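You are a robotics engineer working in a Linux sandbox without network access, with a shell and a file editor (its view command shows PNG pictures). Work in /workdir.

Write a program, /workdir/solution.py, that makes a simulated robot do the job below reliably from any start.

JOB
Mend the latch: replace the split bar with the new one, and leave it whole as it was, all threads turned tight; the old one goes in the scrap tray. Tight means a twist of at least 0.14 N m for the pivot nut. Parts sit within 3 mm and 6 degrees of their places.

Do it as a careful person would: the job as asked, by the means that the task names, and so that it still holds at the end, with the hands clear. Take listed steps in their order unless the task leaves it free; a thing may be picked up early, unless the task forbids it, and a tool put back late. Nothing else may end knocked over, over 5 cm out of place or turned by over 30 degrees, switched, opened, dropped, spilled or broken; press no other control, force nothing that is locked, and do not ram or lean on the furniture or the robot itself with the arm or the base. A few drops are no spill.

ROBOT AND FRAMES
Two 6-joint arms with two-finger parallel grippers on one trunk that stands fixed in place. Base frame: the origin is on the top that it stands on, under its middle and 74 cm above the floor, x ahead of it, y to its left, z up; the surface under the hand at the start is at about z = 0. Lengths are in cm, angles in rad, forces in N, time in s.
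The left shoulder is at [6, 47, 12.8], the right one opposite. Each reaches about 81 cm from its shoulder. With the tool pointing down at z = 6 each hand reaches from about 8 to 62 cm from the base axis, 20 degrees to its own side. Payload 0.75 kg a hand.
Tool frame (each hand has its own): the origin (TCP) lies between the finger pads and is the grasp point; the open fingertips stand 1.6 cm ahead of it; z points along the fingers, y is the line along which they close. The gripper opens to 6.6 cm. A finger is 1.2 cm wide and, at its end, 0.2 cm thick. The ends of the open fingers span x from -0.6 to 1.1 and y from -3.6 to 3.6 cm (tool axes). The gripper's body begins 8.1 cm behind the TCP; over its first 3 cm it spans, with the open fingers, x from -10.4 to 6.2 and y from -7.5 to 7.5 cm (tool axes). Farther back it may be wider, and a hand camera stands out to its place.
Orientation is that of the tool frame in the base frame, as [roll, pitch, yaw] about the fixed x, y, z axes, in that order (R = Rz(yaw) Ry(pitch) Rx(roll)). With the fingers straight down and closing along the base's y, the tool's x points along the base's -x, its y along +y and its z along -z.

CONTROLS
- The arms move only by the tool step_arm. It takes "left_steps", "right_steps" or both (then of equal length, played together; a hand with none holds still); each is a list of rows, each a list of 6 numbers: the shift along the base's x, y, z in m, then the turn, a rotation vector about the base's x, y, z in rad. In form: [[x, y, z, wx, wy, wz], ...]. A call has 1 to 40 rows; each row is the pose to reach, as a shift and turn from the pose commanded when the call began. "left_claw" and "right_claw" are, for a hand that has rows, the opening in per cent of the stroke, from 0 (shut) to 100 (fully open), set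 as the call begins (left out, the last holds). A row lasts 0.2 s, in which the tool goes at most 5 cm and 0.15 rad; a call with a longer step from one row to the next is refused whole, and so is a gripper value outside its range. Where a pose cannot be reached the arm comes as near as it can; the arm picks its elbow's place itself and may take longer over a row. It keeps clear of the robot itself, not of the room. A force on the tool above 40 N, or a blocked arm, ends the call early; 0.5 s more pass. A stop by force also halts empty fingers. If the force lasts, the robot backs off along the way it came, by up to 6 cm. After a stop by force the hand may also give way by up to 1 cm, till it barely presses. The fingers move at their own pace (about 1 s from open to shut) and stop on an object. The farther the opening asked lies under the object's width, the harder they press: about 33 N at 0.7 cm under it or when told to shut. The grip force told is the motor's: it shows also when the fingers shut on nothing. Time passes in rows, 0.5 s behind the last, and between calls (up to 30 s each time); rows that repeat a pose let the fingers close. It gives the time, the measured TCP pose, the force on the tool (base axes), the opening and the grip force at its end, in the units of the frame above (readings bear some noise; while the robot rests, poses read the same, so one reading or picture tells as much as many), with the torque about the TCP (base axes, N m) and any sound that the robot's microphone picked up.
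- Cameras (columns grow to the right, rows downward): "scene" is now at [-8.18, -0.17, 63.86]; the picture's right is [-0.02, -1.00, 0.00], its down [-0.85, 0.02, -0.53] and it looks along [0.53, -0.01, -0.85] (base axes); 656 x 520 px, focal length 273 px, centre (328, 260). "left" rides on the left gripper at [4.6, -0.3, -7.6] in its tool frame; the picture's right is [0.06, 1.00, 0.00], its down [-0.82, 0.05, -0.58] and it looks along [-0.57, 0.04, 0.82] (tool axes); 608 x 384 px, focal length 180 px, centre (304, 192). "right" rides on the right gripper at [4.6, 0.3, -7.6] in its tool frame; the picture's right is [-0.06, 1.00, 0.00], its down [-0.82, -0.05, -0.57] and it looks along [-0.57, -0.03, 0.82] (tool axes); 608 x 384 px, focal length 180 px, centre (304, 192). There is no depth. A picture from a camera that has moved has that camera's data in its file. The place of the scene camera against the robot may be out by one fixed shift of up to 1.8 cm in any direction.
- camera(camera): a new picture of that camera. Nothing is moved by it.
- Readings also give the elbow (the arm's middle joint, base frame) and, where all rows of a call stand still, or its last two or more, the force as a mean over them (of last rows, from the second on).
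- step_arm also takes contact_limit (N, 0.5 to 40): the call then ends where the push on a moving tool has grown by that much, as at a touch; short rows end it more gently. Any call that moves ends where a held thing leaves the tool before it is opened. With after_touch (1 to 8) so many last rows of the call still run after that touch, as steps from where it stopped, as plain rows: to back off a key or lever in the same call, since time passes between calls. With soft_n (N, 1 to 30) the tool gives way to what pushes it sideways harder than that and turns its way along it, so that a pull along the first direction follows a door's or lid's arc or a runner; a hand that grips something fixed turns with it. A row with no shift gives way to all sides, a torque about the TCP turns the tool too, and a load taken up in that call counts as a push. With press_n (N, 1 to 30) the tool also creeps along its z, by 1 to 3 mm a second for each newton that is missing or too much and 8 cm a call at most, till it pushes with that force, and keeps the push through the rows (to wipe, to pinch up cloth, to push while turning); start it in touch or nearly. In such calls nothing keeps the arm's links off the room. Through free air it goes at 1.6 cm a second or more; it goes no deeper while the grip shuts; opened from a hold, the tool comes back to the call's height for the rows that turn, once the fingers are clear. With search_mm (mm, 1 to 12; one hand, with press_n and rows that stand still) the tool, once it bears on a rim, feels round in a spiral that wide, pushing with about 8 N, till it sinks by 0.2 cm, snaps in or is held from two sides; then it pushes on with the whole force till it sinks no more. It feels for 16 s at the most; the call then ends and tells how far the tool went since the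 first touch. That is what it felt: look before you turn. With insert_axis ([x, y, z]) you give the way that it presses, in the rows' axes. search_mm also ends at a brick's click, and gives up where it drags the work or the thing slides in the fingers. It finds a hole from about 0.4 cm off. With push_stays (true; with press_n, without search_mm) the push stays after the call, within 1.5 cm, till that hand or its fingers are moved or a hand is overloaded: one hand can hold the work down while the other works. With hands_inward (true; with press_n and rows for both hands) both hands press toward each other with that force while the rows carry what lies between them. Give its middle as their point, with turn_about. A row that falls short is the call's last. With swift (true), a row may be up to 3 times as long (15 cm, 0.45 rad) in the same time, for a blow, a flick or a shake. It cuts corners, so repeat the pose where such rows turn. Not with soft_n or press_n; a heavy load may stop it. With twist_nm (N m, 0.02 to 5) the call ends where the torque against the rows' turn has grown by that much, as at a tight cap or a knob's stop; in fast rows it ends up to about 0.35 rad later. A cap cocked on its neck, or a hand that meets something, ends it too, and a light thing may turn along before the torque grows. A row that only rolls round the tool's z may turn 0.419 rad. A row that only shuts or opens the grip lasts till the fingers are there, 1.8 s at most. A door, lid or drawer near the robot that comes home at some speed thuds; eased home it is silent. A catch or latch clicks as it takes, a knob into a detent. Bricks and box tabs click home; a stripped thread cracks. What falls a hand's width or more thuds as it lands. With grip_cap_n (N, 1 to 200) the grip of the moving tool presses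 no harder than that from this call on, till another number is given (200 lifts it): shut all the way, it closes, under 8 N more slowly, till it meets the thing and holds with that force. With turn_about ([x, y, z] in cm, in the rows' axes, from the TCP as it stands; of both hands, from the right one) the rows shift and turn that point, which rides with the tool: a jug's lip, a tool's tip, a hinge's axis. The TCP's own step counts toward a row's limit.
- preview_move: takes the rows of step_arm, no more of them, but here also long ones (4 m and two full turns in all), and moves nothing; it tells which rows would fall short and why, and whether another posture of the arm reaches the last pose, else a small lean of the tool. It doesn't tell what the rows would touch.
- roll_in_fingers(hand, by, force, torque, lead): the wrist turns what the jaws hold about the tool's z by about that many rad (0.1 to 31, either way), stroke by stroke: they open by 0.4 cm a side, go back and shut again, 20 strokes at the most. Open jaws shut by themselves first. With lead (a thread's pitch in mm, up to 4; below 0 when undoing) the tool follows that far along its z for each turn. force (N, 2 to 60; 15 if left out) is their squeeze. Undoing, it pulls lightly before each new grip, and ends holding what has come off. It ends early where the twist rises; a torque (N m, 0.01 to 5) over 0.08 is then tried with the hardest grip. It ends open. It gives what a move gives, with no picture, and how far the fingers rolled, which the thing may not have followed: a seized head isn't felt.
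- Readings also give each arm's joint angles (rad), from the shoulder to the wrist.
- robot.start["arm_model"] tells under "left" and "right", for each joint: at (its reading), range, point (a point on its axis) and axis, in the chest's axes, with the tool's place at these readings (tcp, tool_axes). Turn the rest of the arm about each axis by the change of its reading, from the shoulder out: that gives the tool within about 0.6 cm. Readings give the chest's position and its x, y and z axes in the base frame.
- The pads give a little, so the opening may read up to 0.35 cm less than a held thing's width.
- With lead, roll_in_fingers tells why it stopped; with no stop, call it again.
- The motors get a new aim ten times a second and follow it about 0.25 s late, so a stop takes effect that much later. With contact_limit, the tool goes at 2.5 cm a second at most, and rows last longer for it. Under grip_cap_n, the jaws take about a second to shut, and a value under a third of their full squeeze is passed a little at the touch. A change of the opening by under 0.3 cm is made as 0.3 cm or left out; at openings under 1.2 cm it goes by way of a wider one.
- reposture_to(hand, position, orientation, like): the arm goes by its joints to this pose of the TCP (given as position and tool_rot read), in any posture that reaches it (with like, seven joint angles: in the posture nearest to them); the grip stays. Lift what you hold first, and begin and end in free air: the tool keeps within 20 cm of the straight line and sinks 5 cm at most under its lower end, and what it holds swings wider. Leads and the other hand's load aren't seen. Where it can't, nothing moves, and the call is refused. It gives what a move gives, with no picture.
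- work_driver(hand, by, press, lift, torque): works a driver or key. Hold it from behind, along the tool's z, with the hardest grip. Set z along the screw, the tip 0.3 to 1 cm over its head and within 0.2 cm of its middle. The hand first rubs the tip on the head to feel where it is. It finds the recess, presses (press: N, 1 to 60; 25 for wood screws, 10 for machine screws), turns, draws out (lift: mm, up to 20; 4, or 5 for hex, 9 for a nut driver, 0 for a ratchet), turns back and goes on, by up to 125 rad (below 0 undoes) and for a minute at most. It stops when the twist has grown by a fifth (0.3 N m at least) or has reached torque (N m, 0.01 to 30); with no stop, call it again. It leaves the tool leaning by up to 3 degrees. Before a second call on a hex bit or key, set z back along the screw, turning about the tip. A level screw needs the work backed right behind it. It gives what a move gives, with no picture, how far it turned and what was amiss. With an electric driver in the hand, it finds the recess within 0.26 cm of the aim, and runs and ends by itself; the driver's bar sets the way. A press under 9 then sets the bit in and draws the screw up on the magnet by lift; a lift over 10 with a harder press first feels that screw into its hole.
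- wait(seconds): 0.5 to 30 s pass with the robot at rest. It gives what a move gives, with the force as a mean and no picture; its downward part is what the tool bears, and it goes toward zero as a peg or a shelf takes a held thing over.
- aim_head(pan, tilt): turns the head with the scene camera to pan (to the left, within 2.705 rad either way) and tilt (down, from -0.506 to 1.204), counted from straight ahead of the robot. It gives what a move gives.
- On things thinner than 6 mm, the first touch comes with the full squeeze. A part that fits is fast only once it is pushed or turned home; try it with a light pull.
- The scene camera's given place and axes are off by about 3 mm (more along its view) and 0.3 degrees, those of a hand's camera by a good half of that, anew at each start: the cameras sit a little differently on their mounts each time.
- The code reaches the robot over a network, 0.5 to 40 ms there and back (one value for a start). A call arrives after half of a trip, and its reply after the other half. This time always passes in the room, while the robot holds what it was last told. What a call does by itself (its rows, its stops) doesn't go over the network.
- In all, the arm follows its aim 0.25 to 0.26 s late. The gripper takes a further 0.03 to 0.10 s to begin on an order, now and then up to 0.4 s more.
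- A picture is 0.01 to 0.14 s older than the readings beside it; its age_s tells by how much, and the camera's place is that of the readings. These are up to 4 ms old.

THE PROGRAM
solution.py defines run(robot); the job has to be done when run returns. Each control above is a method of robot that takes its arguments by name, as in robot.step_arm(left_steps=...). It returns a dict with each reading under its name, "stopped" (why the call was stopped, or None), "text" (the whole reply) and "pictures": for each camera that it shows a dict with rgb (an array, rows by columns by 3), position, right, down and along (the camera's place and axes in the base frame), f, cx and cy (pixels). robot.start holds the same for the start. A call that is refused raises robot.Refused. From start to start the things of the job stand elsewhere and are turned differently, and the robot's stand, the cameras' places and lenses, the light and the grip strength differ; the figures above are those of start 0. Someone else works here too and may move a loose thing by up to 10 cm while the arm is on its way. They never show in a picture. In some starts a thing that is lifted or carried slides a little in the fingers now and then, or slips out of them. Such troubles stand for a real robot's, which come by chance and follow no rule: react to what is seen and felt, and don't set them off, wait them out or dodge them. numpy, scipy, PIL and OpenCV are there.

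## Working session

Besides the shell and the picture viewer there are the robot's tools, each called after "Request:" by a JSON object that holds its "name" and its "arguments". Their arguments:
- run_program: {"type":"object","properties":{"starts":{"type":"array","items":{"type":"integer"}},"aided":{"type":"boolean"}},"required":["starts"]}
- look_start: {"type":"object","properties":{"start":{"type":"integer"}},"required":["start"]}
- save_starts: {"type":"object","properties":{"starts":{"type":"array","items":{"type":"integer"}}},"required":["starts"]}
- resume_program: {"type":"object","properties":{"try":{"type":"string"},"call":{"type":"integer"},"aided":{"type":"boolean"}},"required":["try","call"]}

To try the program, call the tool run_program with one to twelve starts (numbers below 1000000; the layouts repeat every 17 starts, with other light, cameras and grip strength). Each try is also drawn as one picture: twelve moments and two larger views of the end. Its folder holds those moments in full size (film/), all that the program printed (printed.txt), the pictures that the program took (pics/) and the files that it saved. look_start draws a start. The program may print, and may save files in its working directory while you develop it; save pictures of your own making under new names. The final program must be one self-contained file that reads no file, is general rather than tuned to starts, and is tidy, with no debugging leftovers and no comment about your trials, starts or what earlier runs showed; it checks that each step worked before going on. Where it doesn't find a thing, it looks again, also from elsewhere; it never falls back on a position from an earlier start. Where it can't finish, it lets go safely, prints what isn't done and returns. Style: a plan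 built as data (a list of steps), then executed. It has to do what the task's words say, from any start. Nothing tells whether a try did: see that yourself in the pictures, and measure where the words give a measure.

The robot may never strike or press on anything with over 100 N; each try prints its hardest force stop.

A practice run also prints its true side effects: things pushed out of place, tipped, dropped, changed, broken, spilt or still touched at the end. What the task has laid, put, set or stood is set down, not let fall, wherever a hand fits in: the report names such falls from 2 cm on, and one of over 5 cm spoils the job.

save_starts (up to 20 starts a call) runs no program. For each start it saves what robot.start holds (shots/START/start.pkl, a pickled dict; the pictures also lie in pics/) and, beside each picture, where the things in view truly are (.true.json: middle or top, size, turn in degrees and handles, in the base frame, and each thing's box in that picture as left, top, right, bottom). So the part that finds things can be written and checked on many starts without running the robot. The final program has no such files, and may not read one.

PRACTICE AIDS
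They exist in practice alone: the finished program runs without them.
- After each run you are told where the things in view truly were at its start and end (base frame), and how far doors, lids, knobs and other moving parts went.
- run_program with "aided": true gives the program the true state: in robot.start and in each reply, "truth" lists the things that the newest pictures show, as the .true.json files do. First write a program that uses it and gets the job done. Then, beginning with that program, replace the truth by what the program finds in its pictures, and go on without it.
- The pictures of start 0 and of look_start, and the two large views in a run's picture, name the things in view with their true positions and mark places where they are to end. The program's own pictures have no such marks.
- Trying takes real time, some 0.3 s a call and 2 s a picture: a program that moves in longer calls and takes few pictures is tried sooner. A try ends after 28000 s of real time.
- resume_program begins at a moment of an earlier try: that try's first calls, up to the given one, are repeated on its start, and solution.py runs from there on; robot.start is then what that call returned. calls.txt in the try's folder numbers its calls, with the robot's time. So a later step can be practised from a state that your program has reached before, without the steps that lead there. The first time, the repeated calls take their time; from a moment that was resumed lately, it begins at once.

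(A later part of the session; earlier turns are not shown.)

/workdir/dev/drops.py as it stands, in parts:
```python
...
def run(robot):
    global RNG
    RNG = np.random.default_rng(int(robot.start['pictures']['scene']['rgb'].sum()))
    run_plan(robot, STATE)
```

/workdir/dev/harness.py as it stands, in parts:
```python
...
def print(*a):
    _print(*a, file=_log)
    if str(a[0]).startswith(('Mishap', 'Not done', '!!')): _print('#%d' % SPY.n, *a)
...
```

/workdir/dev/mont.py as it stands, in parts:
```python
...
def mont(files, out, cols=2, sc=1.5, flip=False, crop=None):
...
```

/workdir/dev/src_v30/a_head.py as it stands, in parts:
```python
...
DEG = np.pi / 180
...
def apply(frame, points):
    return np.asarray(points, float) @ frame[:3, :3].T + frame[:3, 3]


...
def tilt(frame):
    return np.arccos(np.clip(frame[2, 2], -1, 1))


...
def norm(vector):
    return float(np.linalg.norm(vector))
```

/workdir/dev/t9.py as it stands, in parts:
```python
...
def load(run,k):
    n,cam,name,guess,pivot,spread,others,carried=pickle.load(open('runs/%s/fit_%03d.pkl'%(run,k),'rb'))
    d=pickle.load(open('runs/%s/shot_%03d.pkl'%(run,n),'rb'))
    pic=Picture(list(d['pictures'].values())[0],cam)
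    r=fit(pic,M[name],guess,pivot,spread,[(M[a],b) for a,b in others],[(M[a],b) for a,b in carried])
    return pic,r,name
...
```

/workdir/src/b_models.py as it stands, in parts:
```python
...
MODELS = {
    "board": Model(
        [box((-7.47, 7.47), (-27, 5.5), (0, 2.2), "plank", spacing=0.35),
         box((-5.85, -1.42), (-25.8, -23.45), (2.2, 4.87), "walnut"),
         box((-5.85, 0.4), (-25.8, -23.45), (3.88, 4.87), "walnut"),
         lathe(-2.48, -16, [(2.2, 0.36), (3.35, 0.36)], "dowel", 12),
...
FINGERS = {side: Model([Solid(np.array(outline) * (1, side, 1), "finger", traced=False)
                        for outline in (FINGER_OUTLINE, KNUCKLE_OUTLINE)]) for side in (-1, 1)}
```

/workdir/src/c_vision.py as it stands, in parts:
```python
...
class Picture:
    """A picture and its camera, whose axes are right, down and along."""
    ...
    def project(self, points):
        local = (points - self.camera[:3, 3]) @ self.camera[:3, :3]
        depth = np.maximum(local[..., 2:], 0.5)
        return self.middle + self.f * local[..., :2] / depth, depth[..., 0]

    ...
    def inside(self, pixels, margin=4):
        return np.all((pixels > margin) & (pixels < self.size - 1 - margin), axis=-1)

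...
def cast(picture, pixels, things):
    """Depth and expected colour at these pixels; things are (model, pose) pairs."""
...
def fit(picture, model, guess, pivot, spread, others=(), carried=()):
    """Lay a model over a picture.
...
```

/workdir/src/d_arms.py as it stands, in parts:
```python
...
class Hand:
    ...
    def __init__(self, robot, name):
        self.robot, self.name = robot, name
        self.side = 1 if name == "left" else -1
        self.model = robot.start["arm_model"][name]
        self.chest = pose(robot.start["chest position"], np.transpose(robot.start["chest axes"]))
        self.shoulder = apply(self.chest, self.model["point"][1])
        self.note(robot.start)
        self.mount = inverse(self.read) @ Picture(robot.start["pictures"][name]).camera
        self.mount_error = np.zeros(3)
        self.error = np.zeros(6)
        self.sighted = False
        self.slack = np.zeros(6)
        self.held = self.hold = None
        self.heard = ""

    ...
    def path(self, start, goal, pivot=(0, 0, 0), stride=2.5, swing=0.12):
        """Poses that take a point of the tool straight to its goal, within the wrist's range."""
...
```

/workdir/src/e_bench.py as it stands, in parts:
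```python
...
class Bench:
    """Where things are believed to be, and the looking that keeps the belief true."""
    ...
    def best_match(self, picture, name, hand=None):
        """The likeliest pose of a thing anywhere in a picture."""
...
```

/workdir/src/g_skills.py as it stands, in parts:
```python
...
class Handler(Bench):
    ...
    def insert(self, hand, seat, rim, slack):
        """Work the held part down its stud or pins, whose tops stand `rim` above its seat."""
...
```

Request:
{"name": "run_program", "arguments": {"starts": [0,3,6,8,10,11,13,15], "aided": true}}

```text
start 0: the program ran to its end; ended at 831 s after 435 calls; force stops 0; side effects: none; picture: runs/033_start0/film.png
truly, at the start (base frame, cm): new bar middle [30.8, -11.5, 2.0], turned -176.0 degrees; latch staple middle [38.3, 2.0, 3.6], turned -90.0 degrees; latch keeper middle [35.0, -6.6, 3.6], turned -90.0 degrees; pivot nut middle [37.7, 18.0, 4.9], turned -90.0 degrees; split bar middle [37.7, 6.0, 4.2], turned -90.0 degrees; latch scrap top [36.7, -22.0, 0.4], turned -90.0 degrees; scrap tray middle [36.7, -22.0, 1.5], turned -90.0 degrees; latch leaflet middle [59.8, 11.9, 13.3], turned -89.0 degrees; front shoe middle [24.4, 47.1, 2.5], turned -90.0 degrees; shoe spring middle [26.3, 52.9, 1.4], turned -90.0 degrees; shoe spring middle [22.5, 52.9, 1.4], turned -90.0 degrees
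truly, at the end (base frame, cm): new bar middle [38.1, 6.0, 4.2], turned -88.0 degrees; latch staple middle [35.8, 2.6, 4.5], turned -155.0 degrees; latch keeper middle [35.0, -6.6, 3.6], turned -90.0 degrees; pivot nut middle [33.4, 20.4, 3.5], turned 17.0 degrees; split bar middle [36.5, -22.0, 2.4], turned 180.0 degrees; latch scrap top [36.7, -22.0, 0.4], turned -90.0 degrees; scrap tray middle [36.7, -22.0, 1.5], turned -90.0 degrees; front shoe middle [24.4, 47.1, 2.5], turned -90.0 degrees; shoe spring middle [22.5, 52.9, 1.4], turned -90.0 degrees; shoe spring middle [26.3, 52.9, 1.4], turned -90.0 degrees
#86 !! test drop of nut at [33.24 18.37  5.99]
#88 Mishap: the nut slipped out of the left hand
#118 !! test drop of staple at [37.94  2.72  5.63]
#120 Mishap: the staple slipped out of the left hand
#243 !! test drop of staple at [37.11  2.69  5.26]
#245 Mishap: the staple slipped out of the left hand
#273 Mishap: the staple is nowhere to be seen
#300 Mishap: the staple is nowhere to be seen
#327 Mishap: the staple is nowhere to be seen
#354 Mishap: the staple is nowhere to be seen
#381 Mishap: the staple is nowhere to be seen
#408 Mishap: the staple is nowhere to be seen
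#435 Mishap: the staple is nowhere to be seen
#435 Not done press the staple back on

start 3: the program ran to its end; ended at 665 s after 334 calls; force stops 0; side effects: none; picture: runs/033_start3/film.png
truly, at the start (base frame, cm): new bar middle [16.0, -16.4, 2.0], turned 48.0 degrees; latch staple middle [38.3, -18.0, 3.6], turned -90.0 degrees; latch keeper middle [35.0, -26.6, 3.6], turned -90.0 degrees; pivot nut middle [37.7, -2.0, 4.9], turned -90.0 degrees; split bar middle [37.7, -14.0, 4.2], turned -90.0 degrees; latch scrap top [36.7, -42.0, 0.4], turned -90.0 degrees; drum clamp plate middle [24.4, 54.8, 2.2], turned -90.0 degrees; setting plate middle [24.4, 60.0, 2.1], turned -90.0 degrees; shoe spring middle [26.3, 32.9, 1.4], turned -90.0 degrees; shoe spring middle [22.5, 32.9, 1.4], turned -90.0 degrees; front shoe middle [24.4, 27.1, 2.5], turned -90.0 degrees; scrap tray middle [36.7, -42.0, 1.5], turned -90.0 degrees
truly, at the end (base frame, cm): new bar middle [16.0, -16.4, 2.0], turned 48.0 degrees; latch staple middle [38.3, -18.0, 3.7], turned -90.0 degrees; latch keeper middle [35.0, -26.6, 3.6], turned -90.0 degrees; pivot nut middle [33.3, 0.5, 3.5], turned 37.0 degrees; split bar middle [37.7, -14.0, 4.2], turned -90.0 degrees; latch scrap top [36.7, -42.0, 0.4], turned -90.0 degrees; front shoe middle [24.4, 27.1, 2.5], turned -90.0 degrees; scrap tray middle [36.7, -42.0, 1.5], turned -90.0 degrees; shoe spring middle [22.5, 32.9, 1.4], turned -90.0 degrees; shoe spring middle [26.3, 32.9, 1.4], turned -90.0 degrees; drum clamp plate middle [24.4, 54.8, 2.2], turned -90.0 degrees; latch leaflet middle [61.1, -4.2, 13.3], turned -88.0 degrees; setting plate middle [24.4, 60.0, 2.1], turned -90.0 degrees
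#87 !! test drop of nut at [35.94 -0.52  5.59]
#89 Mishap: the nut slipped out of the right hand
#117 Mishap: the fingers did not get hold of the nut
#148 !! test drop of staple at [ 39.13 -17.43   5.81]
#150 Mishap: the staple slipped out of the right hand
#178 Mishap: the staple is nowhere to be seen
#204 Mishap: the staple is nowhere to be seen
#230 Mishap: the staple is nowhere to be seen
#256 Mishap: the staple is nowhere to be seen
#282 Mishap: the staple is nowhere to be seen
#308 Mishap: the staple is nowhere to be seen
#334 Mishap: the staple is nowhere to be seen
#334 Not done pull the staple off and lay it aside

start 6: the program ran to its end; ended at 774 s after 412 calls; force stops 0; side effects: none; picture: runs/033_start6/film.png
truly, at the start (base frame, cm): new bar middle [12.5, -20.9, 2.0], turned -33.0 degrees; latch staple middle [38.3, -18.0, 3.6], turned -90.0 degrees; latch keeper middle [34.9, -26.6, 3.6], turned -90.0 degrees; pivot nut middle [37.7, -2.0, 4.9], turned -90.0 degrees; split bar middle [37.7, -14.0, 4.2], turned -90.0 degrees; latch scrap top [36.7, -42.0, 0.4], turned -90.0 degrees; scrap tray middle [36.7, -42.0, 1.5], turned -90.0 degrees; drum clamp plate middle [24.4, 54.8, 2.2], turned -90.0 degrees; setting plate middle [24.4, 60.0, 2.1], turned -90.0 degrees; shoe spring middle [26.3, 32.9, 1.4], turned -90.0 degrees; shoe spring middle [22.5, 32.9, 1.4], turned -90.0 degrees; front shoe middle [24.4, 27.1, 2.5], turned -90.0 degrees
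truly, at the end (base frame, cm): new bar middle [38.1, -14.0, 4.2], turned -88.0 degrees; latch staple middle [34.7, -18.3, 4.5], turned -91.0 degrees; latch keeper middle [34.9, -26.6, 3.6], turned -90.0 degrees; pivot nut middle [33.0, 0.5, 3.5], turned 125.0 degrees; split bar middle [36.8, -41.5, 2.4], turned 0.0 degrees; latch scrap top [36.7, -41.9, 0.4], turned -90.0 degrees; front shoe middle [24.4, 27.1, 2.5], turned -90.0 degrees; scrap tray middle [36.7, -41.9, 1.5], turned -90.0 degrees; shoe spring middle [22.5, 32.9, 1.4], turned -90.0 degrees; shoe spring middle [26.3, 32.9, 1.4], turned -90.0 degrees; latch leaflet middle [57.5, -7.8, 13.3], turned -93.0 degrees; drum clamp plate middle [24.4, 54.8, 2.2], turned -90.0 degrees; setting plate middle [24.4, 60.0, 2.1], turned -90.0 degrees
#82 !! test drop of nut at [34.05  0.12  5.49]
#84 Mishap: the nut slipped out of the right hand
#130 !! test drop of staple at [ 33.61 -16.95   6.34]
#132 Mishap: the staple slipped out of the right hand
#226 !! test drop of staple at [ 35.06 -17.99   5.61]
#228 Mishap: the staple slipped out of the right hand
#256 Mishap: the staple is nowhere to be seen
#282 Mishap: the staple is nowhere to be seen
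#308 Mishap: the staple is nowhere to be seen
#334 Mishap: the staple is nowhere to be seen
#360 Mishap: the staple is nowhere to be seen
#386 Mishap: the staple is nowhere to be seen
#412 Mishap: the staple is nowhere to be seen
#412 Not done press the staple back on

start 8: the program ran to its end; ended at 289 s after 153 calls; force stops 0; side effects: none; picture: runs/033_start8/film.png
truly, at the start (base frame, cm): new bar middle [19.8, -2.2, 2.0], turned -67.0 degrees; latch staple middle [38.3, -13.0, 3.6], turned -90.0 degrees; latch keeper middle [34.9, -21.6, 3.6], turned -90.0 degrees; pivot nut middle [37.7, 3.0, 4.9], turned -90.0 degrees; split bar middle [37.7, -9.0, 4.2], turned -90.0 degrees; latch scrap top [36.7, -37.0, 0.4], turned -90.0 degrees; shoe spring middle [26.3, 37.9, 1.4], turned -90.0 degrees; shoe spring middle [22.5, 37.9, 1.4], turned -90.0 degrees; front shoe middle [24.4, 32.1, 2.5], turned -90.0 degrees; scrap tray middle [36.7, -37.0, 1.5], turned -90.0 degrees
truly, at the end (base frame, cm): new bar middle [19.8, -2.2, 2.0], turned -67.0 degrees; latch staple middle [38.3, -13.0, 3.6], turned -90.0 degrees; latch keeper middle [34.9, -21.6, 3.6], turned -90.0 degrees; pivot nut middle [33.0, 2.6, 4.0], turned 103.0 degrees; split bar middle [37.7, -9.0, 4.2], turned -90.0 degrees; latch scrap top [36.7, -37.0, 0.4], turned -90.0 degrees; latch leaflet middle [58.9, -1.4, 13.3], turned -91.0 degrees; scrap tray middle [36.7, -37.0, 1.5], turned -90.0 degrees; front shoe middle [24.4, 32.1, 2.5], turned -90.0 degrees; shoe spring middle [26.3, 37.9, 1.4], turned -90.0 degrees; shoe spring middle [22.5, 37.9, 1.4], turned -90.0 degrees
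#83 !! test drop of nut at [36.52  3.68  5.59]
#85 Mishap: the nut slipped out of the left hand
#94 Mishap: the nut is not where it was
#107 Mishap: the nut is not where it was
#115 Mishap: the nut is not where it was
#128 Mishap: the nut is not where it was
#136 Mishap: the nut is not where it was
#144 Mishap: the nut is not where it was
#152 Mishap: the nut is not where it was
#153 Not done unscrew the pivot nut and lay it aside

start 10: the program ran to its end; ended at 471 s after 235 calls; force stops 0; side effects: none; picture: runs/033_start10/film.png
truly, at the start (base frame, cm): new bar middle [16.6, -9.9, 2.0], turned -56.0 degrees; latch staple middle [38.3, -13.0, 3.6], turned -90.0 degrees; latch keeper middle [35.0, -21.6, 3.6], turned -90.0 degrees; pivot nut middle [37.7, 3.0, 4.9], turned -90.0 degrees; split bar middle [37.7, -9.0, 4.2], turned -90.0 degrees; latch scrap top [36.7, -37.0, 0.4], turned -90.0 degrees; scrap tray middle [36.7, -37.0, 1.5], turned -90.0 degrees; front shoe middle [24.4, 32.1, 2.5], turned -90.0 degrees; latch leaflet middle [61.8, -8.7, 13.3], turned -91.0 degrees; shoe spring middle [26.3, 37.9, 1.4], turned -90.0 degrees; shoe spring middle [22.5, 37.9, 1.4], turned -90.0 degrees
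truly, at the end (base frame, cm): new bar middle [16.6, -9.9, 2.0], turned -56.0 degrees; latch staple middle [25.8, -9.3, 1.2], turned -169.0 degrees; latch keeper middle [35.0, -21.6, 3.6], turned -90.0 degrees; pivot nut middle [33.5, 5.2, 3.5], turned 166.0 degrees; split bar middle [37.7, -8.9, 4.2], turned -90.0 degrees; latch scrap top [36.7, -37.0, 0.4], turned -90.0 degrees; scrap tray middle [36.7, -37.0, 1.5], turned -90.0 degrees; front shoe middle [24.4, 32.1, 2.5], turned -90.0 degrees; shoe spring middle [22.5, 37.9, 1.4], turned -90.0 degrees; shoe spring middle [26.3, 37.9, 1.4], turned -90.0 degrees; latch leaflet middle [61.8, -8.7, 13.3], turned -91.0 degrees
#90 !! test drop of nut at [33.12  4.4   5.87]
#92 Mishap: the nut slipped out of the left hand
#123 !! test drop of staple at [ 29.09 -10.59   5.91]
#125 Mishap: the staple slipped out of the right hand
#147 Mishap: the staple is not where it was
#175 Mishap: the fingers did not get hold of the staple
#184 Mishap: the fingers did not get hold of the staple
#195 Mishap: the fingers did not get hold of the staple
#204 Mishap: the fingers did not get hold of the staple
#208 Mishap: the staple is not where it was
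#235 Mishap: the staple is nowhere to be seen
#235 Not done pull the staple off and lay it aside

start 11: the program ran to its end; ended at 540 s after 276 calls; force stops 0; side effects: none; picture: runs/033_start11/film.png
truly, at the start (base frame, cm): new bar middle [34.3, 25.3, 2.0], turned 1.0 degrees; latch staple middle [38.3, 2.0, 3.6], turned -90.0 degrees; latch keeper middle [34.9, -6.6, 3.6], turned -90.0 degrees; pivot nut middle [37.7, 18.0, 4.9], turned -90.0 degrees; split bar middle [37.7, 6.0, 4.2], turned -90.0 degrees; latch scrap top [35.2, -15.7, 0.4], turned 93.0 degrees; scrap tray middle [35.2, -15.7, 1.5], turned 93.0 degrees; latch leaflet middle [62.5, 6.9, 13.3], turned -87.0 degrees; front shoe middle [24.4, 47.1, 2.5], turned -90.0 degrees; shoe spring middle [26.3, 52.9, 1.4], turned -90.0 degrees; shoe spring middle [22.5, 52.9, 1.4], turned -90.0 degrees
truly, at the end (base frame, cm): new bar middle [30.5, 30.5, 2.0], turned 6.0 degrees; latch staple middle [38.3, 2.0, 3.6], turned -90.0 degrees; latch keeper middle [34.9, -6.6, 3.6], turned -90.0 degrees; pivot nut middle [34.5, 19.7, 4.1], turned 49.0 degrees; split bar middle [37.7, 6.0, 4.2], turned -90.0 degrees; latch scrap top [35.2, -15.7, 0.4], turned 93.0 degrees; scrap tray middle [35.2, -15.7, 1.5], turned 93.0 degrees; front shoe middle [24.4, 47.1, 2.5], turned -90.0 degrees; shoe spring middle [26.3, 52.9, 1.4], turned -90.0 degrees; shoe spring middle [22.5, 52.9, 1.4], turned -90.0 degrees; latch leaflet middle [62.5, 6.9, 13.3], turned -87.0 degrees
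#84 !! test drop of nut at [35.2  19.51  5.81]
#86 Mishap: the nut slipped out of the left hand
#90 !! new bar went [34.3 25.3  2. ] -> [30.5 30.5  2. ] tilt 0
#114 Mishap: the nut is nowhere to be seen
#141 Mishap: the nut is nowhere to be seen
#168 Mishap: the nut is nowhere to be seen
#195 Mishap: the nut is nowhere to be seen
#222 Mishap: the nut is nowhere to be seen
#249 Mishap: the nut is nowhere to be seen
#276 Mishap: the nut is nowhere to be seen
#276 Not done unscrew the pivot nut and lay it aside

start 13: the program ran to its end; ended at 775 s after 435 calls; force stops 0; side effects: none; picture: runs/033_start13/film.png
truly, at the start (base frame, cm): new bar middle [18.4, 14.3, 2.0], turned 51.0 degrees; latch staple middle [38.3, 2.0, 3.6], turned -90.0 degrees; latch keeper middle [34.9, -6.6, 3.6], turned -90.0 degrees; pivot nut middle [37.7, 18.0, 4.9], turned -90.0 degrees; split bar middle [37.7, 6.0, 4.2], turned -90.0 degrees; latch scrap top [36.7, -22.0, 0.4], turned -90.0 degrees; scrap tray middle [36.7, -22.0, 1.5], turned -90.0 degrees; latch leaflet middle [58.6, 8.1, 13.3], turned -82.0 degrees; front shoe middle [24.4, 47.1, 2.5], turned -90.0 degrees; shoe spring middle [26.3, 52.9, 1.4], turned -90.0 degrees; shoe spring middle [22.5, 52.9, 1.4], turned -90.0 degrees
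truly, at the end (base frame, cm): new bar middle [37.7, 5.9, 4.2], turned -90.0 degrees; latch staple middle [38.3, 2.0, 3.6], turned -90.0 degrees; latch keeper middle [34.9, -6.6, 3.6], turned -90.0 degrees; pivot nut middle [37.7, 18.0, 4.9], turned 177.0 degrees; split bar middle [37.0, -22.1, 2.4], turned -180.0 degrees; latch scrap top [36.7, -22.0, 0.4], turned -90.0 degrees; front shoe middle [24.4, 47.1, 2.5], turned -90.0 degrees; shoe spring middle [22.5, 52.9, 1.4], turned -90.0 degrees; scrap tray middle [36.7, -22.0, 1.5], turned -90.0 degrees; drum clamp plate middle [24.4, 74.8, 2.2], turned -90.0 degrees
#78 !! test drop of nut at [33.48 17.17  6.02]
#80 Mishap: the nut slipped out of the left hand
#111 !! test drop of staple at [32.3   3.77  5.92]
#113 Mishap: the staple slipped out of the left hand
#223 !! test drop of staple at [33.91  1.47  5.98]
#225 Mishap: the staple slipped out of the left hand
#253 Mishap: the staple is nowhere to be seen
#342 !! test drop of nut at [32.52 19.75  5.53]
#344 Mishap: the nut slipped out of the left hand
ALL DONE ['heard: snap', '']

start 15: the program ran to its end; ended at 900 s after 513 calls; force stops 0; side effects: none; picture: runs/033_start15/film.png
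truly, at the start (base frame, cm): new bar middle [18.9, 12.7, 2.0], turned -54.0 degrees; latch staple middle [38.3, 2.0, 3.6], turned -90.0 degrees; latch keeper middle [34.9, -6.6, 3.6], turned -90.0 degrees; pivot nut middle [37.7, 18.0, 4.9], turned -90.0 degrees; split bar middle [37.7, 6.0, 4.2], turned -90.0 degrees; latch scrap top [36.7, -22.0, 0.4], turned -90.0 degrees; scrap tray middle [36.7, -22.0, 1.5], turned -90.0 degrees; latch leaflet middle [57.0, 14.6, 13.3], turned -89.0 degrees; front shoe middle [24.4, 47.1, 2.5], turned -90.0 degrees; shoe spring middle [26.3, 52.9, 1.4], turned -90.0 degrees; shoe spring middle [22.5, 52.9, 1.4], turned -90.0 degrees
truly, at the end (base frame, cm): new bar middle [37.7, 6.0, 4.2], turned -90.0 degrees; latch staple middle [38.3, 2.0, 3.6], turned -90.0 degrees; latch keeper middle [34.9, -6.6, 3.6], turned -90.0 degrees; pivot nut middle [37.7, 18.0, 4.9], turned -93.0 degrees; split bar middle [37.2, -22.2, 2.4], turned 180.0 degrees; latch scrap top [36.7, -22.0, 0.4], turned -90.0 degrees; front shoe middle [24.4, 47.1, 2.5], turned -90.0 degrees; shoe spring middle [22.5, 52.9, 1.4], turned -90.0 degrees; shoe spring middle [26.3, 52.9, 1.4], turned -90.0 degrees; scrap tray middle [36.7, -22.0, 1.5], turned -90.0 degrees; latch leaflet middle [57.0, 14.6, 13.3], turned -89.0 degrees
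#85 !! test drop of nut at [34.87 17.87  6.1 ]
#87 Mishap: the nut slipped out of the left hand
#115 Mishap: the staple slipped out of the left hand
#130 !! test drop of staple at [35.32  3.56  5.85]
#132 Mishap: the staple slipped out of the left hand
#265 !! test drop of staple at [35.75  2.57  5.54]
#267 Mishap: the staple slipped out of the left hand
#295 Mishap: the staple is nowhere to be seen
#359 !! test drop of nut at [37.74 17.41  5.28]
#363 Mishap: the nut slipped out of the left hand
#381 Mishap: the nut slipped out of the left hand
#394 Mishap: the nut is not where it was
#411 Mishap: the nut slipped out of the left hand
ALL DONE ['heard: snap', '']
```

```bash
cd /workdir && cat dev/mont.py; for r in 0 3 6 8 10 11 13 15; do echo "== $r"; grep -A6 "slipped" runs/033_start$r/log.txt | grep camera | sed -E 's/ +/ /g' | python3 -c "
import sys,re
for l in sys.stdin:
    print(' ',l.split()[0],l.split()[2],re.findall(r'((?:staple|nut)\[[^]]*\] y\S+ t\S+)',l))"; done; python3 - <<'EOF'
import pickle
d=pickle.load(open('/workdir/runs/033_start8/shot_094.pkl','rb'))
print([t for t in d['truth'] if 'nut' in t['name']])
EOF
```

```text
import sys, glob, cv2, numpy as np
def mont(files, out, cols=2, sc=1.5, flip=False, crop=None):
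    ims=[]
    for f in files:
        im=cv2.imread(f) if isinstance(f,str) else f
        if crop: im=im[crop[1]:crop[3],crop[0]:crop[2]]
        if flip: im=im[::-1,::-1]
        im=cv2.resize(np.ascontiguousarray(im),None,fx=sc,fy=sc,interpolation=cv2.INTER_CUBIC)
        if isinstance(f,str): cv2.putText(im,f.split('/')[-1],(5,18),0,0.6,(0,255,255),1)
        ims.append(im)
    H=max(i.shape[0] for i in ims); W=max(i.shape[1] for i in ims)
    ims=[np.pad(i,((0,H-i.shape[0]),(0,W-i.shape[1]),(0,0))) for i in ims]
    while len(ims)%cols: ims.append(ims[0]*0)
    cv2.imwrite(out,np.vstack([np.hstack(ims[i:i+cols]) for i in range(0,len(ims),cols)]))
== 0
  #92 left ['staple[38.3, 2.0, 3.6] y-90.0 t0', 'nut[31.2, 18.9, 3.5] y18.0 t0']
  #124 left ['staple[36.3, 4.1, 4.5] y-105.0 t13', 'nut[33.4, 20.4, 3.5] y17.0 t0']
  #249 left ['staple[35.8, 2.6, 4.5] y-155.0 t13', 'nut[33.4, 20.4, 3.5] y17.0 t0']
== 3
  #95 left ['staple[38.3, -18.0, 3.6] y-90.0 t0', 'nut[33.1, 6.0, 1.3] y-11.0 t0']
  #154 right ['staple[38.3, -18.0, 3.7] y-90.0 t0', 'nut[33.3, 0.5, 3.5] y37.0 t0']
== 6
  #90 left ['staple[38.3, -18.0, 3.6] y-90.0 t0', 'nut[33.5, -0.1, 3.5] y127.0 t0']
  #136 right ['staple[22.4, -8.3, 1.4] y-62.0 t0', 'nut[33.0, 0.5, 3.5] y125.0 t0']
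  #232 right ['staple[34.7, -18.3, 4.5] y-91.0 t13', 'nut[33.0, 0.5, 3.5] y125.0 t0']
== 8
  #89 left ['staple[38.3, -13.0, 3.6] y-90.0 t0', 'nut[33.0, 2.6, 4.0] y103.0 t126']
== 10
  #96 left ['staple[38.3, -13.0, 3.6] y-90.0 t0', 'nut[34.3, 17.7, 1.3] y166.0 t0']
  #129 right ['staple[23.9, -9.7, 1.2] y-167.0 t90', 'nut[33.5, 5.2, 3.5] y166.0 t0']
== 11
  #90 left ['staple[38.3, 2.0, 3.6] y-90.0 t0', 'nut[34.5, 19.7, 4.1] y49.0 t27']
== 13
  #84 left ['staple[38.3, 2.0, 3.6] y-90.0 t0', 'nut[33.6, 17.4, 3.5] y16.0 t0']
  #117 left ['staple[33.0, 4.6, 3.6] y-169.0 t0', 'nut[33.1, 20.5, 3.5] y15.0 t0']
  #229 left ['staple[33.6, 0.4, 3.6] y-140.0 t0', 'nut[33.1, 20.5, 3.5] y15.0 t0']
  #348 left ['staple[38.3, 2.0, 3.6] y-90.0 t0', 'nut[33.1, 20.2, 3.5] y17.0 t0']
== 15
  #91 left ['staple[38.3, 2.0, 3.6] y-90.0 t0', 'nut[33.0, 18.1, 3.5] y105.0 t0']
  #119 left ['staple[38.3, 2.0, 3.7] y-90.0 t0', 'nut[33.2, 20.5, 3.5] y105.0 t0']
  #136 left ['staple[35.2, 4.4, 4.5] y-143.0 t13', 'nut[33.2, 20.5, 3.5] y105.0 t0']
  #271 left ['staple[34.9, 3.3, 4.5] y-112.0 t13', 'nut[33.2, 20.5, 3.5] y105.0 t0']
  #367 left ['staple[38.3, 2.0, 3.6] y-90.0 t0', 'nut[37.7, 18.0, 5.7] y106.0 t0']
  #385 left ['staple[38.3, 2.0, 3.6] y-90.0 t0', 'nut[37.7, 18.0, 5.7] y66.0 t0']
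  #415 left ['staple[38.3, 2.0, 3.6] y-90.0 t0', 'nut[37.7, 18.0, 5.7] y93.0 t0']
[{'name': 'pivot nut', 'centre': [33.0, 2.6, 4.0], 'size': [3.6, 3.6, 2.5], 'yaw': 103.0, 'tilt': 126, 'foot_top_z': [1.4, 6.5]}]
```

```bash
cd /workdir && cat > dev/crops.py <<'EOF'
"""crops.py thing RUN:SHOT...: enlarged crops round a thing"""
import sys,pickle,cv2,numpy as np; sys.path.insert(0,'dev'); from mont import mont
ims=[]
for a in sys.argv[1:]:
    thing,run,n=a.split(':')
    d=pickle.load(open('runs/%s/shot_%03d.pkl'%(run,int(n)),'rb')); p=list(d['pictures'].values())[0]
    t=[t for t in d['truth'] if thing in t['name']][0]
    v=np.array(t['centre'])-p['position']; z=v@p['along']; c=np.array([p['cx']+p['f']*(v@p['right'])/z,p['cy']+p['f']*(v@p['down'])/z]).astype(int)
    h=int(max(30,p['f']*8/z)); im=np.pad(p['rgb'][...,::-1],((h+50,h+50),(h+50,h+50),(0,0)))[c[1]+50:c[1]+50+2*h,c[0]+50:c[0]+50+2*h]
    im=cv2.resize(im,(380,380),interpolation=cv2.INTER_CUBIC); cv2.putText(im,'%s %s t%s'%(run[4:],n,t['tilt']),(4,16),0,0.55,(0,255,255),1); ims.append(im)
mont(ims,'v/a.png',4,1)
EOF
grep -h "camera" runs/033_start8/log.txt | tail -22 | cut -d' ' -f1,3 | tr '\n' ' '; python3 dev/crops.py nut:033_start8:89 nut:033_start8:94 nut:033_start8:107 nut:033_start11:90 staple:033_start10:129 staple:033_start6:232 staple:033_start0:249 staple:033_start3:154
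```

```text
#92 scene #94 left #97 left #100 scene #103 left #107 left #110 left #113 scene #115 left #118 left #121 scene #124 left #128 left #131 left #134 scene #136 left #139 left #142 scene #144 left #147 left #150 scene #152 left 
```

View /workdir/v/a.png

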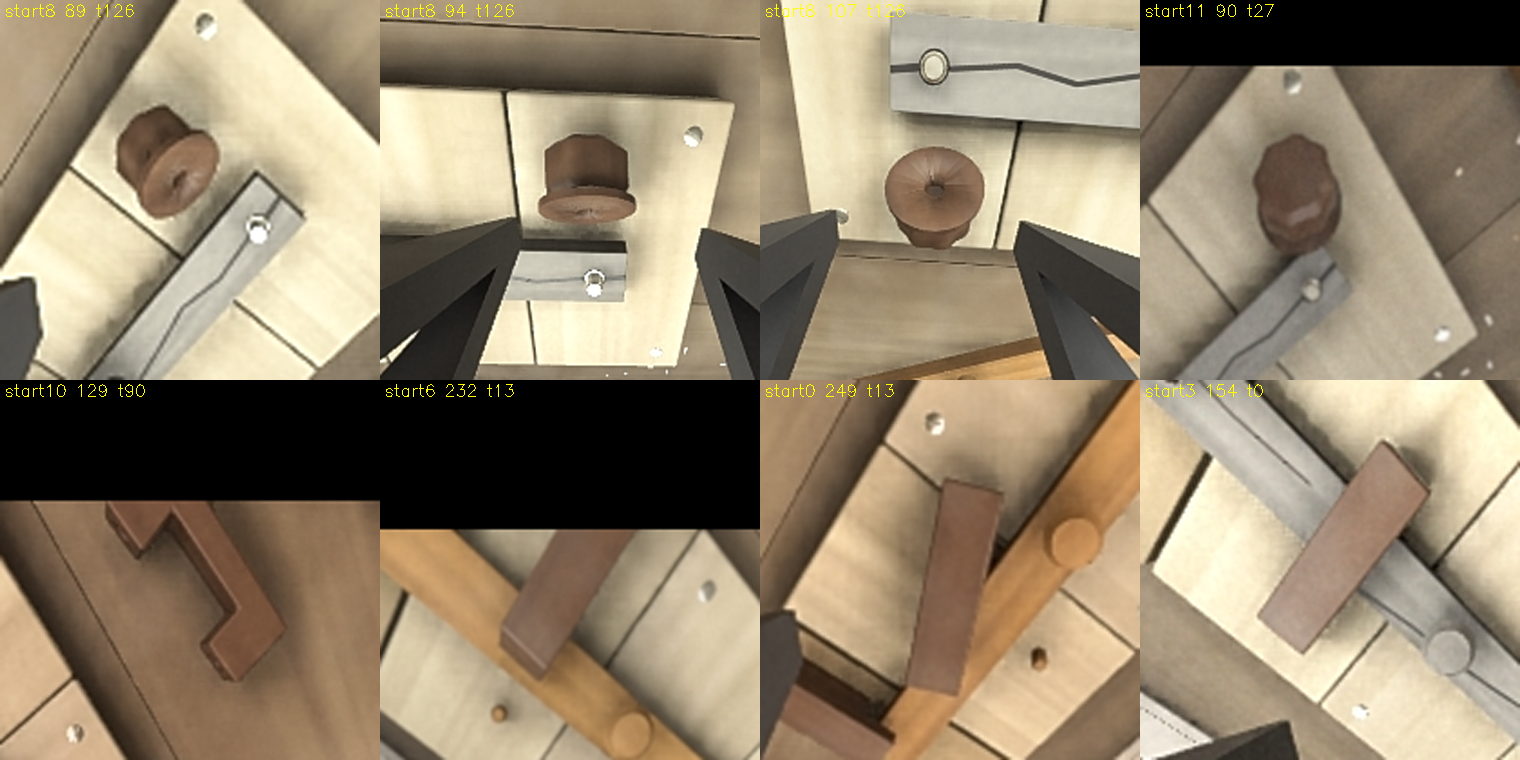

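```bash
cd /workdir && python3 - <<'EOF'
import pickle,numpy as np
st=pickle.load(open('runs/033_start8/state_008.pkl','rb')) if __import__('os').path.exists('runs/033_start8/state_008.pkl') else pickle.load(open(sorted(__import__('glob').glob('runs/033_start8/state_*'))[0],'rb'))
m=st['start']['arm_model']['left']
for k in range(7): print(k,m['at'][k],m['range'][k],m['point'][k],m['axis'][k])
print(m['tcp'])
EOF
dev/l.py 033_start6 228 234 staple 150 | head -30; dev/l.py 033_start11 88 91 nut 150 | head -20;  dev/l.py 033_start15 383 398 nut 170 | head -50
```

```text
0 0.00454 [-3.05433, 3.05433] [6.0, 47.0, -4.8] [0.0, 0.0, -1.0]
1 -0.06562 [-1.81514, 1.22173] [6.0, 47.0, 0.0] [0.0045, 1.0, 0.0]
2 0.0 [0.0, 0.0] [6.0, 47.0, 0.0] [0.0, 0.0, 0.0]
3 1.7366 [0.03491, 3.10669] [9.97, 46.98, 30.33] [0.0045, 1.0, 0.0]
4 -0.00052 [-3.05433, 3.05433] [29.87, 46.89, 28.33] [-0.995, 0.0044, 0.0999]
5 1.49261 [-1.8326, 2.19911] [39.82, 46.85, 27.33] [0.0045, 1.0, 0.0005]
6 0.00367 [-3.05433, 3.05433] [39.59, 46.85, 16.86] [0.022, -0.0006, 0.9998]
[39.39, 46.86, 7.36]
#228 r t390 1x[0 0 0 0 0 0.] {claw: 0.0} p [38.1,-18.09,8.74] r [3.126,-0.012,3.136] F [-4.8,-3.1,-0.2] w 0.0
Mishap: the staple slipped out of the right hand
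#229 r t392 1x[0 0 0 0 0 0.] {claw: 59.09} p [38.11,-18.09,8.74] r [3.126,-0.012,3.136] F [-0.2,0.8,0.1] w 3.88
#230 r t393 2x[0.07 -0.01 3.27 0.01 -0.02 -0.01] p [38.23,-18.02,11.04] r [3.129,-0.014,3.136] F [0.8,0.0,-3.4] w 3.88
#231 r t395 10x[3.96 3.51 8.36 0 0 0.74] {claw: 100.0} p [42.31,-14.51,20.25] r [3.105,-0.003,-2.414] F [-7.8,-6.7,-3.4] w 6.61
#232 camera right staple[34.7,-18.3,4.5] y-91.0 t13
   fit119 staple sup 0.03 ext 3 at [27.44 4.52 0.07] yaw 126.3 tilt 0.1
   fit120 staple sup 0.27 ext 24 at [31.98 1.72 3.47] yaw 128.2 tilt 0.7
   fit121 staple sup 0.54 ext 26 at [56.75 0.2 -0.07] yaw -109.0 tilt 1.3
   fit122 staple sup 0.17 ext 15 at [29.21 -2.25 -0.09] yaw 90.0 tilt 0.0
   fit123 staple sup 0.15 ext 17 at [32.18 -5.19 4.36] yaw 90.0 tilt 0.3
#233 r t400 10x[-18.98 -21.82 5.02 -0.01 0.02 -0.72] p [23.6,-36.1,25.9] r [3.11,-0.007,-3.121] F [3.1,2.2,3.1] w 6.61
#234 aim_head t401 {'pan': 0.0,'tilt': 1.0} p [23.6,-36.11,25.89] r [3.11,-0.009,-3.121] F [2.2,2.0,3.1] w 6.61
#88 l t168 3x[0.3 -0.28 3.14 -0.01 -0.01 -0.] p [35.1,19.29,10.8] r [-3.129,-0.002,-2.309] F [0.2,0.9,-3.5] w 5.42
#89 l t172 16x[3.43 -3.6 8.23 0.04 -0.04 -1.48] {claw: 100.0} p [38.66,15.4,19.7] r [-3.119,0.011,2.487] F [-6.1,5.9,-3.4] w 6.6
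!! new bar went [34.3 25.3 2.] -> [30.5 30.5 2.] tilt 0
#90 camera left nut[34.5,19.7,4.1] y49.0 t27
   fit19 nut sup 0.00 ext 0 at [33.35 19. 0.] yaw 30.0 tilt 0.0
   fit20 nut sup 0.59 ext 16 at [33.82 20.25 3.73] yaw 30.0 tilt 0.0
   fit21 nut sup 0.00 ext 0 at [43.25 -55.25 0.] yaw 0.0 tilt 0.0
   fit22 nut sup 0.56 ext 6 at [59.51 -15.44 -0.04] yaw 0.0 tilt 0.0
#91 l t175 9x[-14.26 20.09 5.32 -0.02 0.02 0.77] p [24.75,34.93,25.63] r [-3.101,0.012,-3.046] F [3.1,-2.9,2.8] w 6.6
#383 l t640 3x[-0.02 0.02 4.19 -0.01 -0.01 -0.] p [37.45,15.97,11.37] r [3.14,-0.084,-1.112] F [-1.5,0.9,-4.2] w 5.42
#384 l t646 27x[3.62 -3.84 8.05 0.14 -0.21 -2.75] {claw: 100.0} p [41.56,12.25,20.27] r [-3.115,0.021,2.421] F [-7.8,6.9,-3.9] w 6.6
#385 camera left nut[37.7,18.0,5.7] y66.0 t0
   fit295 nut sup 0.32 ext 8 at [61.87 31.34 0.86] yaw 60.0 tilt 0.2
   fit296 nut sup 0.31 ext 9 at [51.56 30.56 -0.09] yaw 60.0 tilt 0.1
   fit297 nut sup 0.49 ext 7 at [52.46 12.12 0.01] yaw -0.0 tilt 0.1
#386 l t650 10x[-17.97 24.01 4.74 -0.03 0.03 0.77] p [23.76,35.81,25.75] r [-3.081,0.016,-3.103] F [4.0,-2.8,2.4] w 6.6
#387 aim_head t651 {'pan': 0.0,'tilt': 1.0} p [23.61,-35.87,25.19] r [-3.122,0.01,3.077] F [-0.5,-0.4,0.0] w 6.6
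#388 camera scene nut[37.7,18.0,5.7] y66.0 t0
   fit298 nut sup 0.28 ext 2 at [56.49 31.07 0.01] yaw -150.0 tilt 0.0
   fit299 nut sup 0.27 ext 4 at [1.04 -46.8 0.03] yaw 60.0 tilt 0.0
   fit300 nut sup 0.56 ext 8 at [6.31 -51.72 0.01] yaw 60.0 tilt 0.0
#389 aim_head t653 {'pan': 0.4,'tilt': 1.15} p [23.61,-35.87,25.19] r [-3.122,0.01,3.077] F [-0.5,0.4,-0.4] w 6.6
#390 camera scene nut[37.7,18.0,5.7] y66.0 t0
   fit301 nut sup 0.33 ext 3 at [56.96 30.83 0.01] yaw -0.0 tilt 0.0
   fit302 nut sup 0.32 ext 5 at [0.93 -46.2 0.01] yaw 60.0 tilt 0.0
   fit303 nut sup 0.22 ext 3 at [0.87 44.84 0.01] yaw -0.0 tilt 0.0
#391 aim_head t655 {'pan': -0.4,'tilt': 1.15} p [23.61,-35.87,25.19] r [-3.122,0.01,3.077] F [0.7,-0.3,0.2] w 6.6
#392 camera scene nut[37.7,18.0,5.7] y66.0 t0
   fit304 nut sup 0.34 ext 4 at [57.5 31.8 0.02] yaw -0.0 tilt 0.0
   fit305 nut sup 1.00 ext 4 at [41.95 19.2 0.01] yaw 0.0 tilt 0.0
   fit306 nut sup 0.98 ext 10 at [37.97 17.55 4.68] yaw -0.0 tilt 0.0
#393 l t661 12x[17.68 -16.79 -17.43 0.01 0.04 0.25] {claw: 81.81} p [41.19,19.35,8.05] r [-3.098,-0.019,-2.843] F [-1.7,0.4,1.4] w 5.4
#394 camera left nut[37.7,18.0,5.7] y66.0 t0
   fit308 nut sup 0.00 ext 0 at [41.95 19.2 0.01] yaw -30.0 tilt 0.0
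   fit309 nut sup 0.00 ext 0 at [41.95 19.2 0.01] yaw -30.0 tilt 0.0
   fit310 nut sup 0.27 ext 5 at [60.59 24.7 0.15] yaw 30.0 tilt 0.1
   fit311 nut sup 0.19 ext 4 at [61.61 18.68 -0.04] yaw 60.0 tilt 0.0
   fit312 nut sup 0.47 ext 3 at [45.1 19.96 -0.31] yaw -0.0 tilt 0.1
   fit313 nut sup 0.17 ext 6 at [47.01 19.01 2.46] yaw 0.0 tilt 0.1
Mishap: the nut is not where it was
#395 l t663 3x[0 0 3.73 -0.01 -0.01 0.] p [40.85,19.57,10.41] r [-3.116,-0.031,-2.845] F [-0.9,0.9,-2.9] w 5.4
#396 l t666 11x[4.58 -2.85 8.79 0.02 -0.07 -0.9] {claw: 100.0} p [45.54,16.32,20.11] r [-3.106,0.033,2.532] F [-9.9,5.9,-5.5] w 6.6
#397 camera left nut[37.7,18.0,5.7] y66.0 t0
   fit315 nut sup 0.47 ext 9 at [60.19 29.76 0.5] yaw 30.0 tilt 0.2
   fit316 nut sup 0.04 ext 0 at [30.91 -7.53 0.02] yaw 30.0 tilt 0.0
   fit317 nut sup 0.59 ext 12 at [34.94 -3.85 4.94] yaw 30.0 tilt 0.1
   fit318 nut sup 0.13 ext 4 at [51.68 39.95 -0.11] yaw 60.0 tilt 0.0
#398 l t669 10x[-21.97 19.82 4.96 -0.02 0.04 0.66] p [23.97,35.97,25.72] r [-3.084,0.025,-3.1] F [3.3,-2.2,3.3] w 6.6
```

```bash
cd /workdir && cat > dev/sp.py <<'EOF'
"""sp.py RUNPREFIXES [-v]: redo the global search for dropped small parts in saved pictures"""
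import sys,re,pickle,glob,cv2,time,os,numpy as np
from multiprocessing import Pool
cv2.setNumThreads(1)
exec('\n'.join(open(f).read() for f in sorted(glob.glob(os.environ.get('SRC','src')+'/*.py'))))
if os.environ.get('PATCH'): exec(open(os.environ['PATCH']).read())
M={**MODELS,**FINGERS}
class FH:
    def __init__(s,f): s.f=f
    def fingers(s): return s.f
TN={'nut':'pivot nut','staple':'latch staple'}
def setup(run,k):
    n,cam,name,guess,pivot,spread,others,carried=pickle.load(open('%s/fit_%03d.pkl'%(run,k),'rb'))
    d=pickle.load(open('%s/shot_%03d.pkl'%(run,n),'rb')); camname=list(d['pictures'])[0]
    pic=Picture(d['pictures'][camname],cam); name=name.split()[-1]
    b=Bench.__new__(Bench); b.hands=[]; b.fitted=set(); b.last_seen={}; b.places={a:p for a,p in others if a in MODELS and name not in a}
    fg=[(M[a],p) for a,p in others if a not in MODELS]
    return n,d,camname,pic,name,b,(FH(fg) if fg else None)
def job(a):
    run,k,stud=a
    n,d,camname,pic,name,b,h=setup(run,k)
    t=[t for t in d['truth'] if t['name']==TN[name]]
    t0=time.process_time(); rs=[]
    for form in (name,'tipped '+name):
        if form in MODELS: rs.append((b.best_match(pic,form,h),form))
    r,form=max(rs,key=lambda x:x[0].support); dt=time.process_time()-t0
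    off=99; vis=False; tt=None
    if t:
        c=apply(b.places['board'],np.array(t[0]['centre'])-stud); tt=t[0]['tilt']
        px,dep=pic.project(c[None]); vis=bool(pic.inside(px,20).all() and not (h and cast(pic,px,h.fingers())[0][0]<dep[0]))
        if r.pose is not None:
            cs=MODELS[form].corners; off=norm(apply(r.pose,(cs.min(0)+cs.max(0))/2)-c)
    return dict(run=run[5:],n=n,k=k,name=name,cam=camname,vis=vis,tt=tt,form=form,sup=r.support,ext=r.extent,off=off,tilt=tilt(r.pose)/DEG if r.pose is not None else 0,dt=dt,sups=[x[0].support for x in rs])
def jobs(prefixes,per=5):
    out=[]
    for pre in prefixes.split(','):
      for run in sorted(glob.glob('runs/'+pre+'*')):
        log=open(run+'/log.txt').read()
        m=re.search(r'nut\[([^]]*)\]',log); stud=np.array([*map(float,m[1].split(',')[:2]),0])
        left=0; n=0; seen=set()
        for l in log.split('\n'):
            m=re.match(r'#(\d+) ',l)
            if m: n=int(m[1])
            m=re.match(r'Mishap: the (?:tipped )?(nut|staple) slipped',l)
            if m: left=per; what=m[1]
            if "claw': 0.0" in l: left=0
            m=re.match(r' +fit(\d+) (?:tipped )?(nut|staple) ',l)
            if m and left and m[2]==what and n not in seen:
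                seen.add(n); left-=1; out.append((run,int(m[1]),stud))
    return out
if __name__=='__main__':
    with Pool() as p: res=p.map(job,jobs(sys.argv[1]),1)
    def verdict(r):
        if r['sup']<=0.72: return 'missed' if r['vis'] else 'none'
        return 'good' if r['off']<(1.2 if r['cam']!='scene' else 2.5) and (r['tt']>60)==('tipped' in r['form']) else 'WRONG'
    for r in res:
        v=verdict(r)
        if '-v' in sys.argv or v in ('missed','WRONG'): print('%-6s %s #%d fit%d %s %s true tilt %s: %s sup %s ext %.0f off %.1f tilt %.0f'%(v,r['run'],r['n'],r['k'],r['cam'],r['name'],r['tt'],r['form'],'/'.join('%.2f'%s for s in r['sups']),r['ext'],r['off'],r['tilt']))
    for c in ('hand','scene'): print(c,{v:sum(verdict(r)==v and (r['cam']=='scene')==(c=='scene') for r in res) for v in ('good','missed','WRONG','none')})
    print('mean s %.1f'%np.mean([r['dt'] for r in res]))
EOF
export OMP_NUM_THREADS=1 OPENBLAS_NUM_THREADS=1; time python3 dev/sp.py 033
```

```text
missed 033_start0 #96 fit26 left nut true tilt 0: nut sup 0.00 ext 0 off 99.0 tilt 0
missed 033_start0 #126 fit45 left staple true tilt 13: staple sup 0.16 ext 18 off 22.4 tilt 1
missed 033_start0 #129 fit52 left staple true tilt 13: staple sup 0.00 ext 0 off 99.0 tilt 0
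missed 033_start0 #249 fit139 left staple true tilt 13: staple sup 0.00 ext 0 off 99.0 tilt 0
missed 033_start0 #252 fit142 scene staple true tilt 13: staple sup 0.59 ext 19 off 29.9 tilt 0
missed 033_start0 #254 fit145 scene staple true tilt 13: staple sup 0.57 ext 19 off 30.0 tilt 0
missed 033_start0 #256 fit148 scene staple true tilt 13: staple sup 0.53 ext 20 off 30.1 tilt 0
missed 033_start0 #258 fit152 left staple true tilt 13: staple sup 0.44 ext 37 off 7.6 tilt 0
missed 033_start10 #101 fit27 left nut true tilt 0: nut sup 0.00 ext 0 off 99.0 tilt 0
missed 033_start10 #129 fit41 right staple true tilt 90: staple sup 0.48 ext 36 off 0.2 tilt 1
missed 033_start10 #132 fit44 scene staple true tilt 90: staple sup 0.57 ext 29 off 0.4 tilt 0
missed 033_start10 #134 fit47 scene staple true tilt 90: staple sup 0.50 ext 28 off 0.8 tilt 0
missed 033_start10 #136 fit50 scene staple true tilt 90: staple sup 0.53 ext 28 off 0.7 tilt 0
missed 033_start11 #90 fit19 left nut true tilt 27: nut sup 0.59 ext 16 off 0.9 tilt 0
missed 033_start11 #93 fit23 scene nut true tilt 27: nut sup 0.48 ext 7 off 76.3 tilt 0
missed 033_start11 #95 fit26 scene nut true tilt 27: nut sup 0.29 ext 5 off 73.8 tilt 0
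missed 033_start11 #97 fit29 scene nut true tilt 27: nut sup 0.47 ext 5 off 75.6 tilt 0
missed 033_start13 #88 fit37 left nut true tilt 0: nut sup 0.00 ext 0 off 99.0 tilt 0
missed 033_start13 #119 fit57 left staple true tilt 0: staple sup 0.00 ext 0 off 99.0 tilt 0
missed 033_start13 #122 fit63 left staple true tilt 0: staple sup 0.00 ext 0 off 99.0 tilt 0
missed 033_start13 #229 fit147 left staple true tilt 0: staple sup 0.46 ext 48 off 1.6 tilt 1
missed 033_start13 #232 fit153 scene staple true tilt 0: staple sup 0.54 ext 17 off 26.4 tilt 0
missed 033_start13 #234 fit156 scene staple true tilt 0: staple sup 0.38 ext 10 off 13.6 tilt 0
missed 033_start13 #236 fit161 scene staple true tilt 0: staple sup 0.54 ext 17 off 26.6 tilt 0
missed 033_start13 #238 fit166 left staple true tilt 0: staple sup 0.49 ext 31 off 2.2 tilt 0
missed 033_start13 #353 fit294 left nut true tilt 0: nut sup 0.00 ext 0 off 99.0 tilt 0
missed 033_start13 #355 fit296 left nut true tilt 0: nut sup 0.00 ext 0 off 99.0 tilt 0
missed 033_start15 #136 fit46 left staple true tilt 13: staple sup 0.00 ext 0 off 99.0 tilt 0
missed 033_start15 #139 fit49 scene staple true tilt 13: staple sup 0.56 ext 17 off 21.5 tilt 0
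missed 033_start15 #141 fit52 scene staple true tilt 13: staple sup 0.52 ext 18 off 21.8 tilt 0
missed 033_start15 #143 fit55 scene staple true tilt 13: staple sup 0.55 ext 22 off 21.9 tilt 0
missed 033_start15 #145 fit60 left staple true tilt 13: staple sup 0.00 ext 0 off 99.0 tilt 0
missed 033_start15 #271 fit189 left staple true tilt 13: staple sup 0.35 ext 34 off 2.8 tilt 1
missed 033_start15 #274 fit194 scene staple true tilt 13: staple sup 0.56 ext 17 off 21.8 tilt 0
missed 033_start15 #276 fit197 scene staple true tilt 13: staple sup 0.51 ext 18 off 22.0 tilt 0
missed 033_start15 #278 fit200 scene staple true tilt 13: staple sup 0.56 ext 22 off 22.2 tilt 0
missed 033_start15 #280 fit205 left staple true tilt 13: staple sup 0.35 ext 36 off 3.1 tilt 1
missed 033_start15 #367 fit286 left nut true tilt 0: nut sup 0.00 ext 0 off 99.0 tilt 0
missed 033_start15 #385 fit295 left nut true tilt 0: nut sup 0.00 ext 0 off 99.0 tilt 0
missed 033_start15 #388 fit298 scene nut true tilt 0: nut sup 0.56 ext 8 off 76.2 tilt 0
missed 033_start15 #390 fit301 scene nut true tilt 0: nut sup 0.32 ext 5 off 73.7 tilt 0
WRONG  033_start15 #392 fit304 scene nut true tilt 0: nut sup 1.00 ext 4 off 6.3 tilt 0
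missed 033_start15 #394 fit308 left nut true tilt 0: nut sup 0.00 ext 0 off 99.0 tilt 0
missed 033_start15 #415 fit325 left nut true tilt 0: nut sup 0.00 ext 0 off 99.0 tilt 0
missed 033_start3 #95 fit19 left nut true tilt 0: nut sup 0.00 ext 0 off 99.0 tilt 0
WRONG  033_start3 #98 fit24 scene nut true tilt 0: nut sup 0.83 ext 8 off 2.7 tilt 0
missed 033_start3 #109 fit41 left nut true tilt 0: nut sup 0.00 ext 0 off 99.0 tilt 0
missed 033_start3 #154 fit77 right staple true tilt 0: staple sup 0.50 ext 24 off 27.4 tilt 1
missed 033_start3 #157 fit80 scene staple true tilt 0: staple sup 0.56 ext 19 off 22.9 tilt 0
missed 033_start3 #159 fit83 scene staple true tilt 0: staple sup 0.48 ext 19 off 23.1 tilt 0
missed 033_start3 #161 fit86 scene staple true tilt 0: staple sup 0.52 ext 19 off 23.2 tilt 0
missed 033_start3 #163 fit91 left staple true tilt 0: staple sup 0.41 ext 44 off 40.6 tilt 3
missed 033_start6 #138 fit45 right staple true tilt 0: staple sup 0.00 ext 0 off 99.0 tilt 0
missed 033_start6 #140 fit49 right staple true tilt 0: staple sup 0.44 ext 29 off 10.4 tilt 3
missed 033_start6 #235 fit124 scene staple true tilt 13: staple sup 0.52 ext 16 off 28.6 tilt 0
missed 033_start6 #237 fit127 scene staple true tilt 13: staple sup 0.60 ext 20 off 28.7 tilt 0
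missed 033_start6 #239 fit130 scene staple true tilt 13: staple sup 0.52 ext 19 off 21.6 tilt 0
missed 033_start6 #241 fit134 left staple true tilt 13: staple sup 0.38 ext 38 off 41.3 tilt 2
missed 033_start8 #89 fit19 left nut true tilt 126: nut sup 0.61 ext 12 off 0.6 tilt 0
WRONG  033_start8 #92 fit24 scene nut true tilt 126: nut sup 0.84 ext 8 off 1.4 tilt 0
missed 033_start8 #94 fit29 left nut true tilt 126: nut sup 0.56 ext 18 off 0.9 tilt 0
missed 033_start8 #97 fit36 left nut true tilt 126: nut sup 0.65 ext 13 off 0.7 tilt 0
WRONG  033_start8 #100 fit41 scene nut true tilt 126: nut sup 0.83 ext 8 off 1.4 tilt 0
hand {'good': 17, 'missed': 33, 'WRONG': 0, 'none': 4}
scene {'good': 3, 'missed': 26, 'WRONG': 4, 'none': 0}
mean s 1.0
real	0m44.196s
user	1m21.738s
sys	0m3.954s
```

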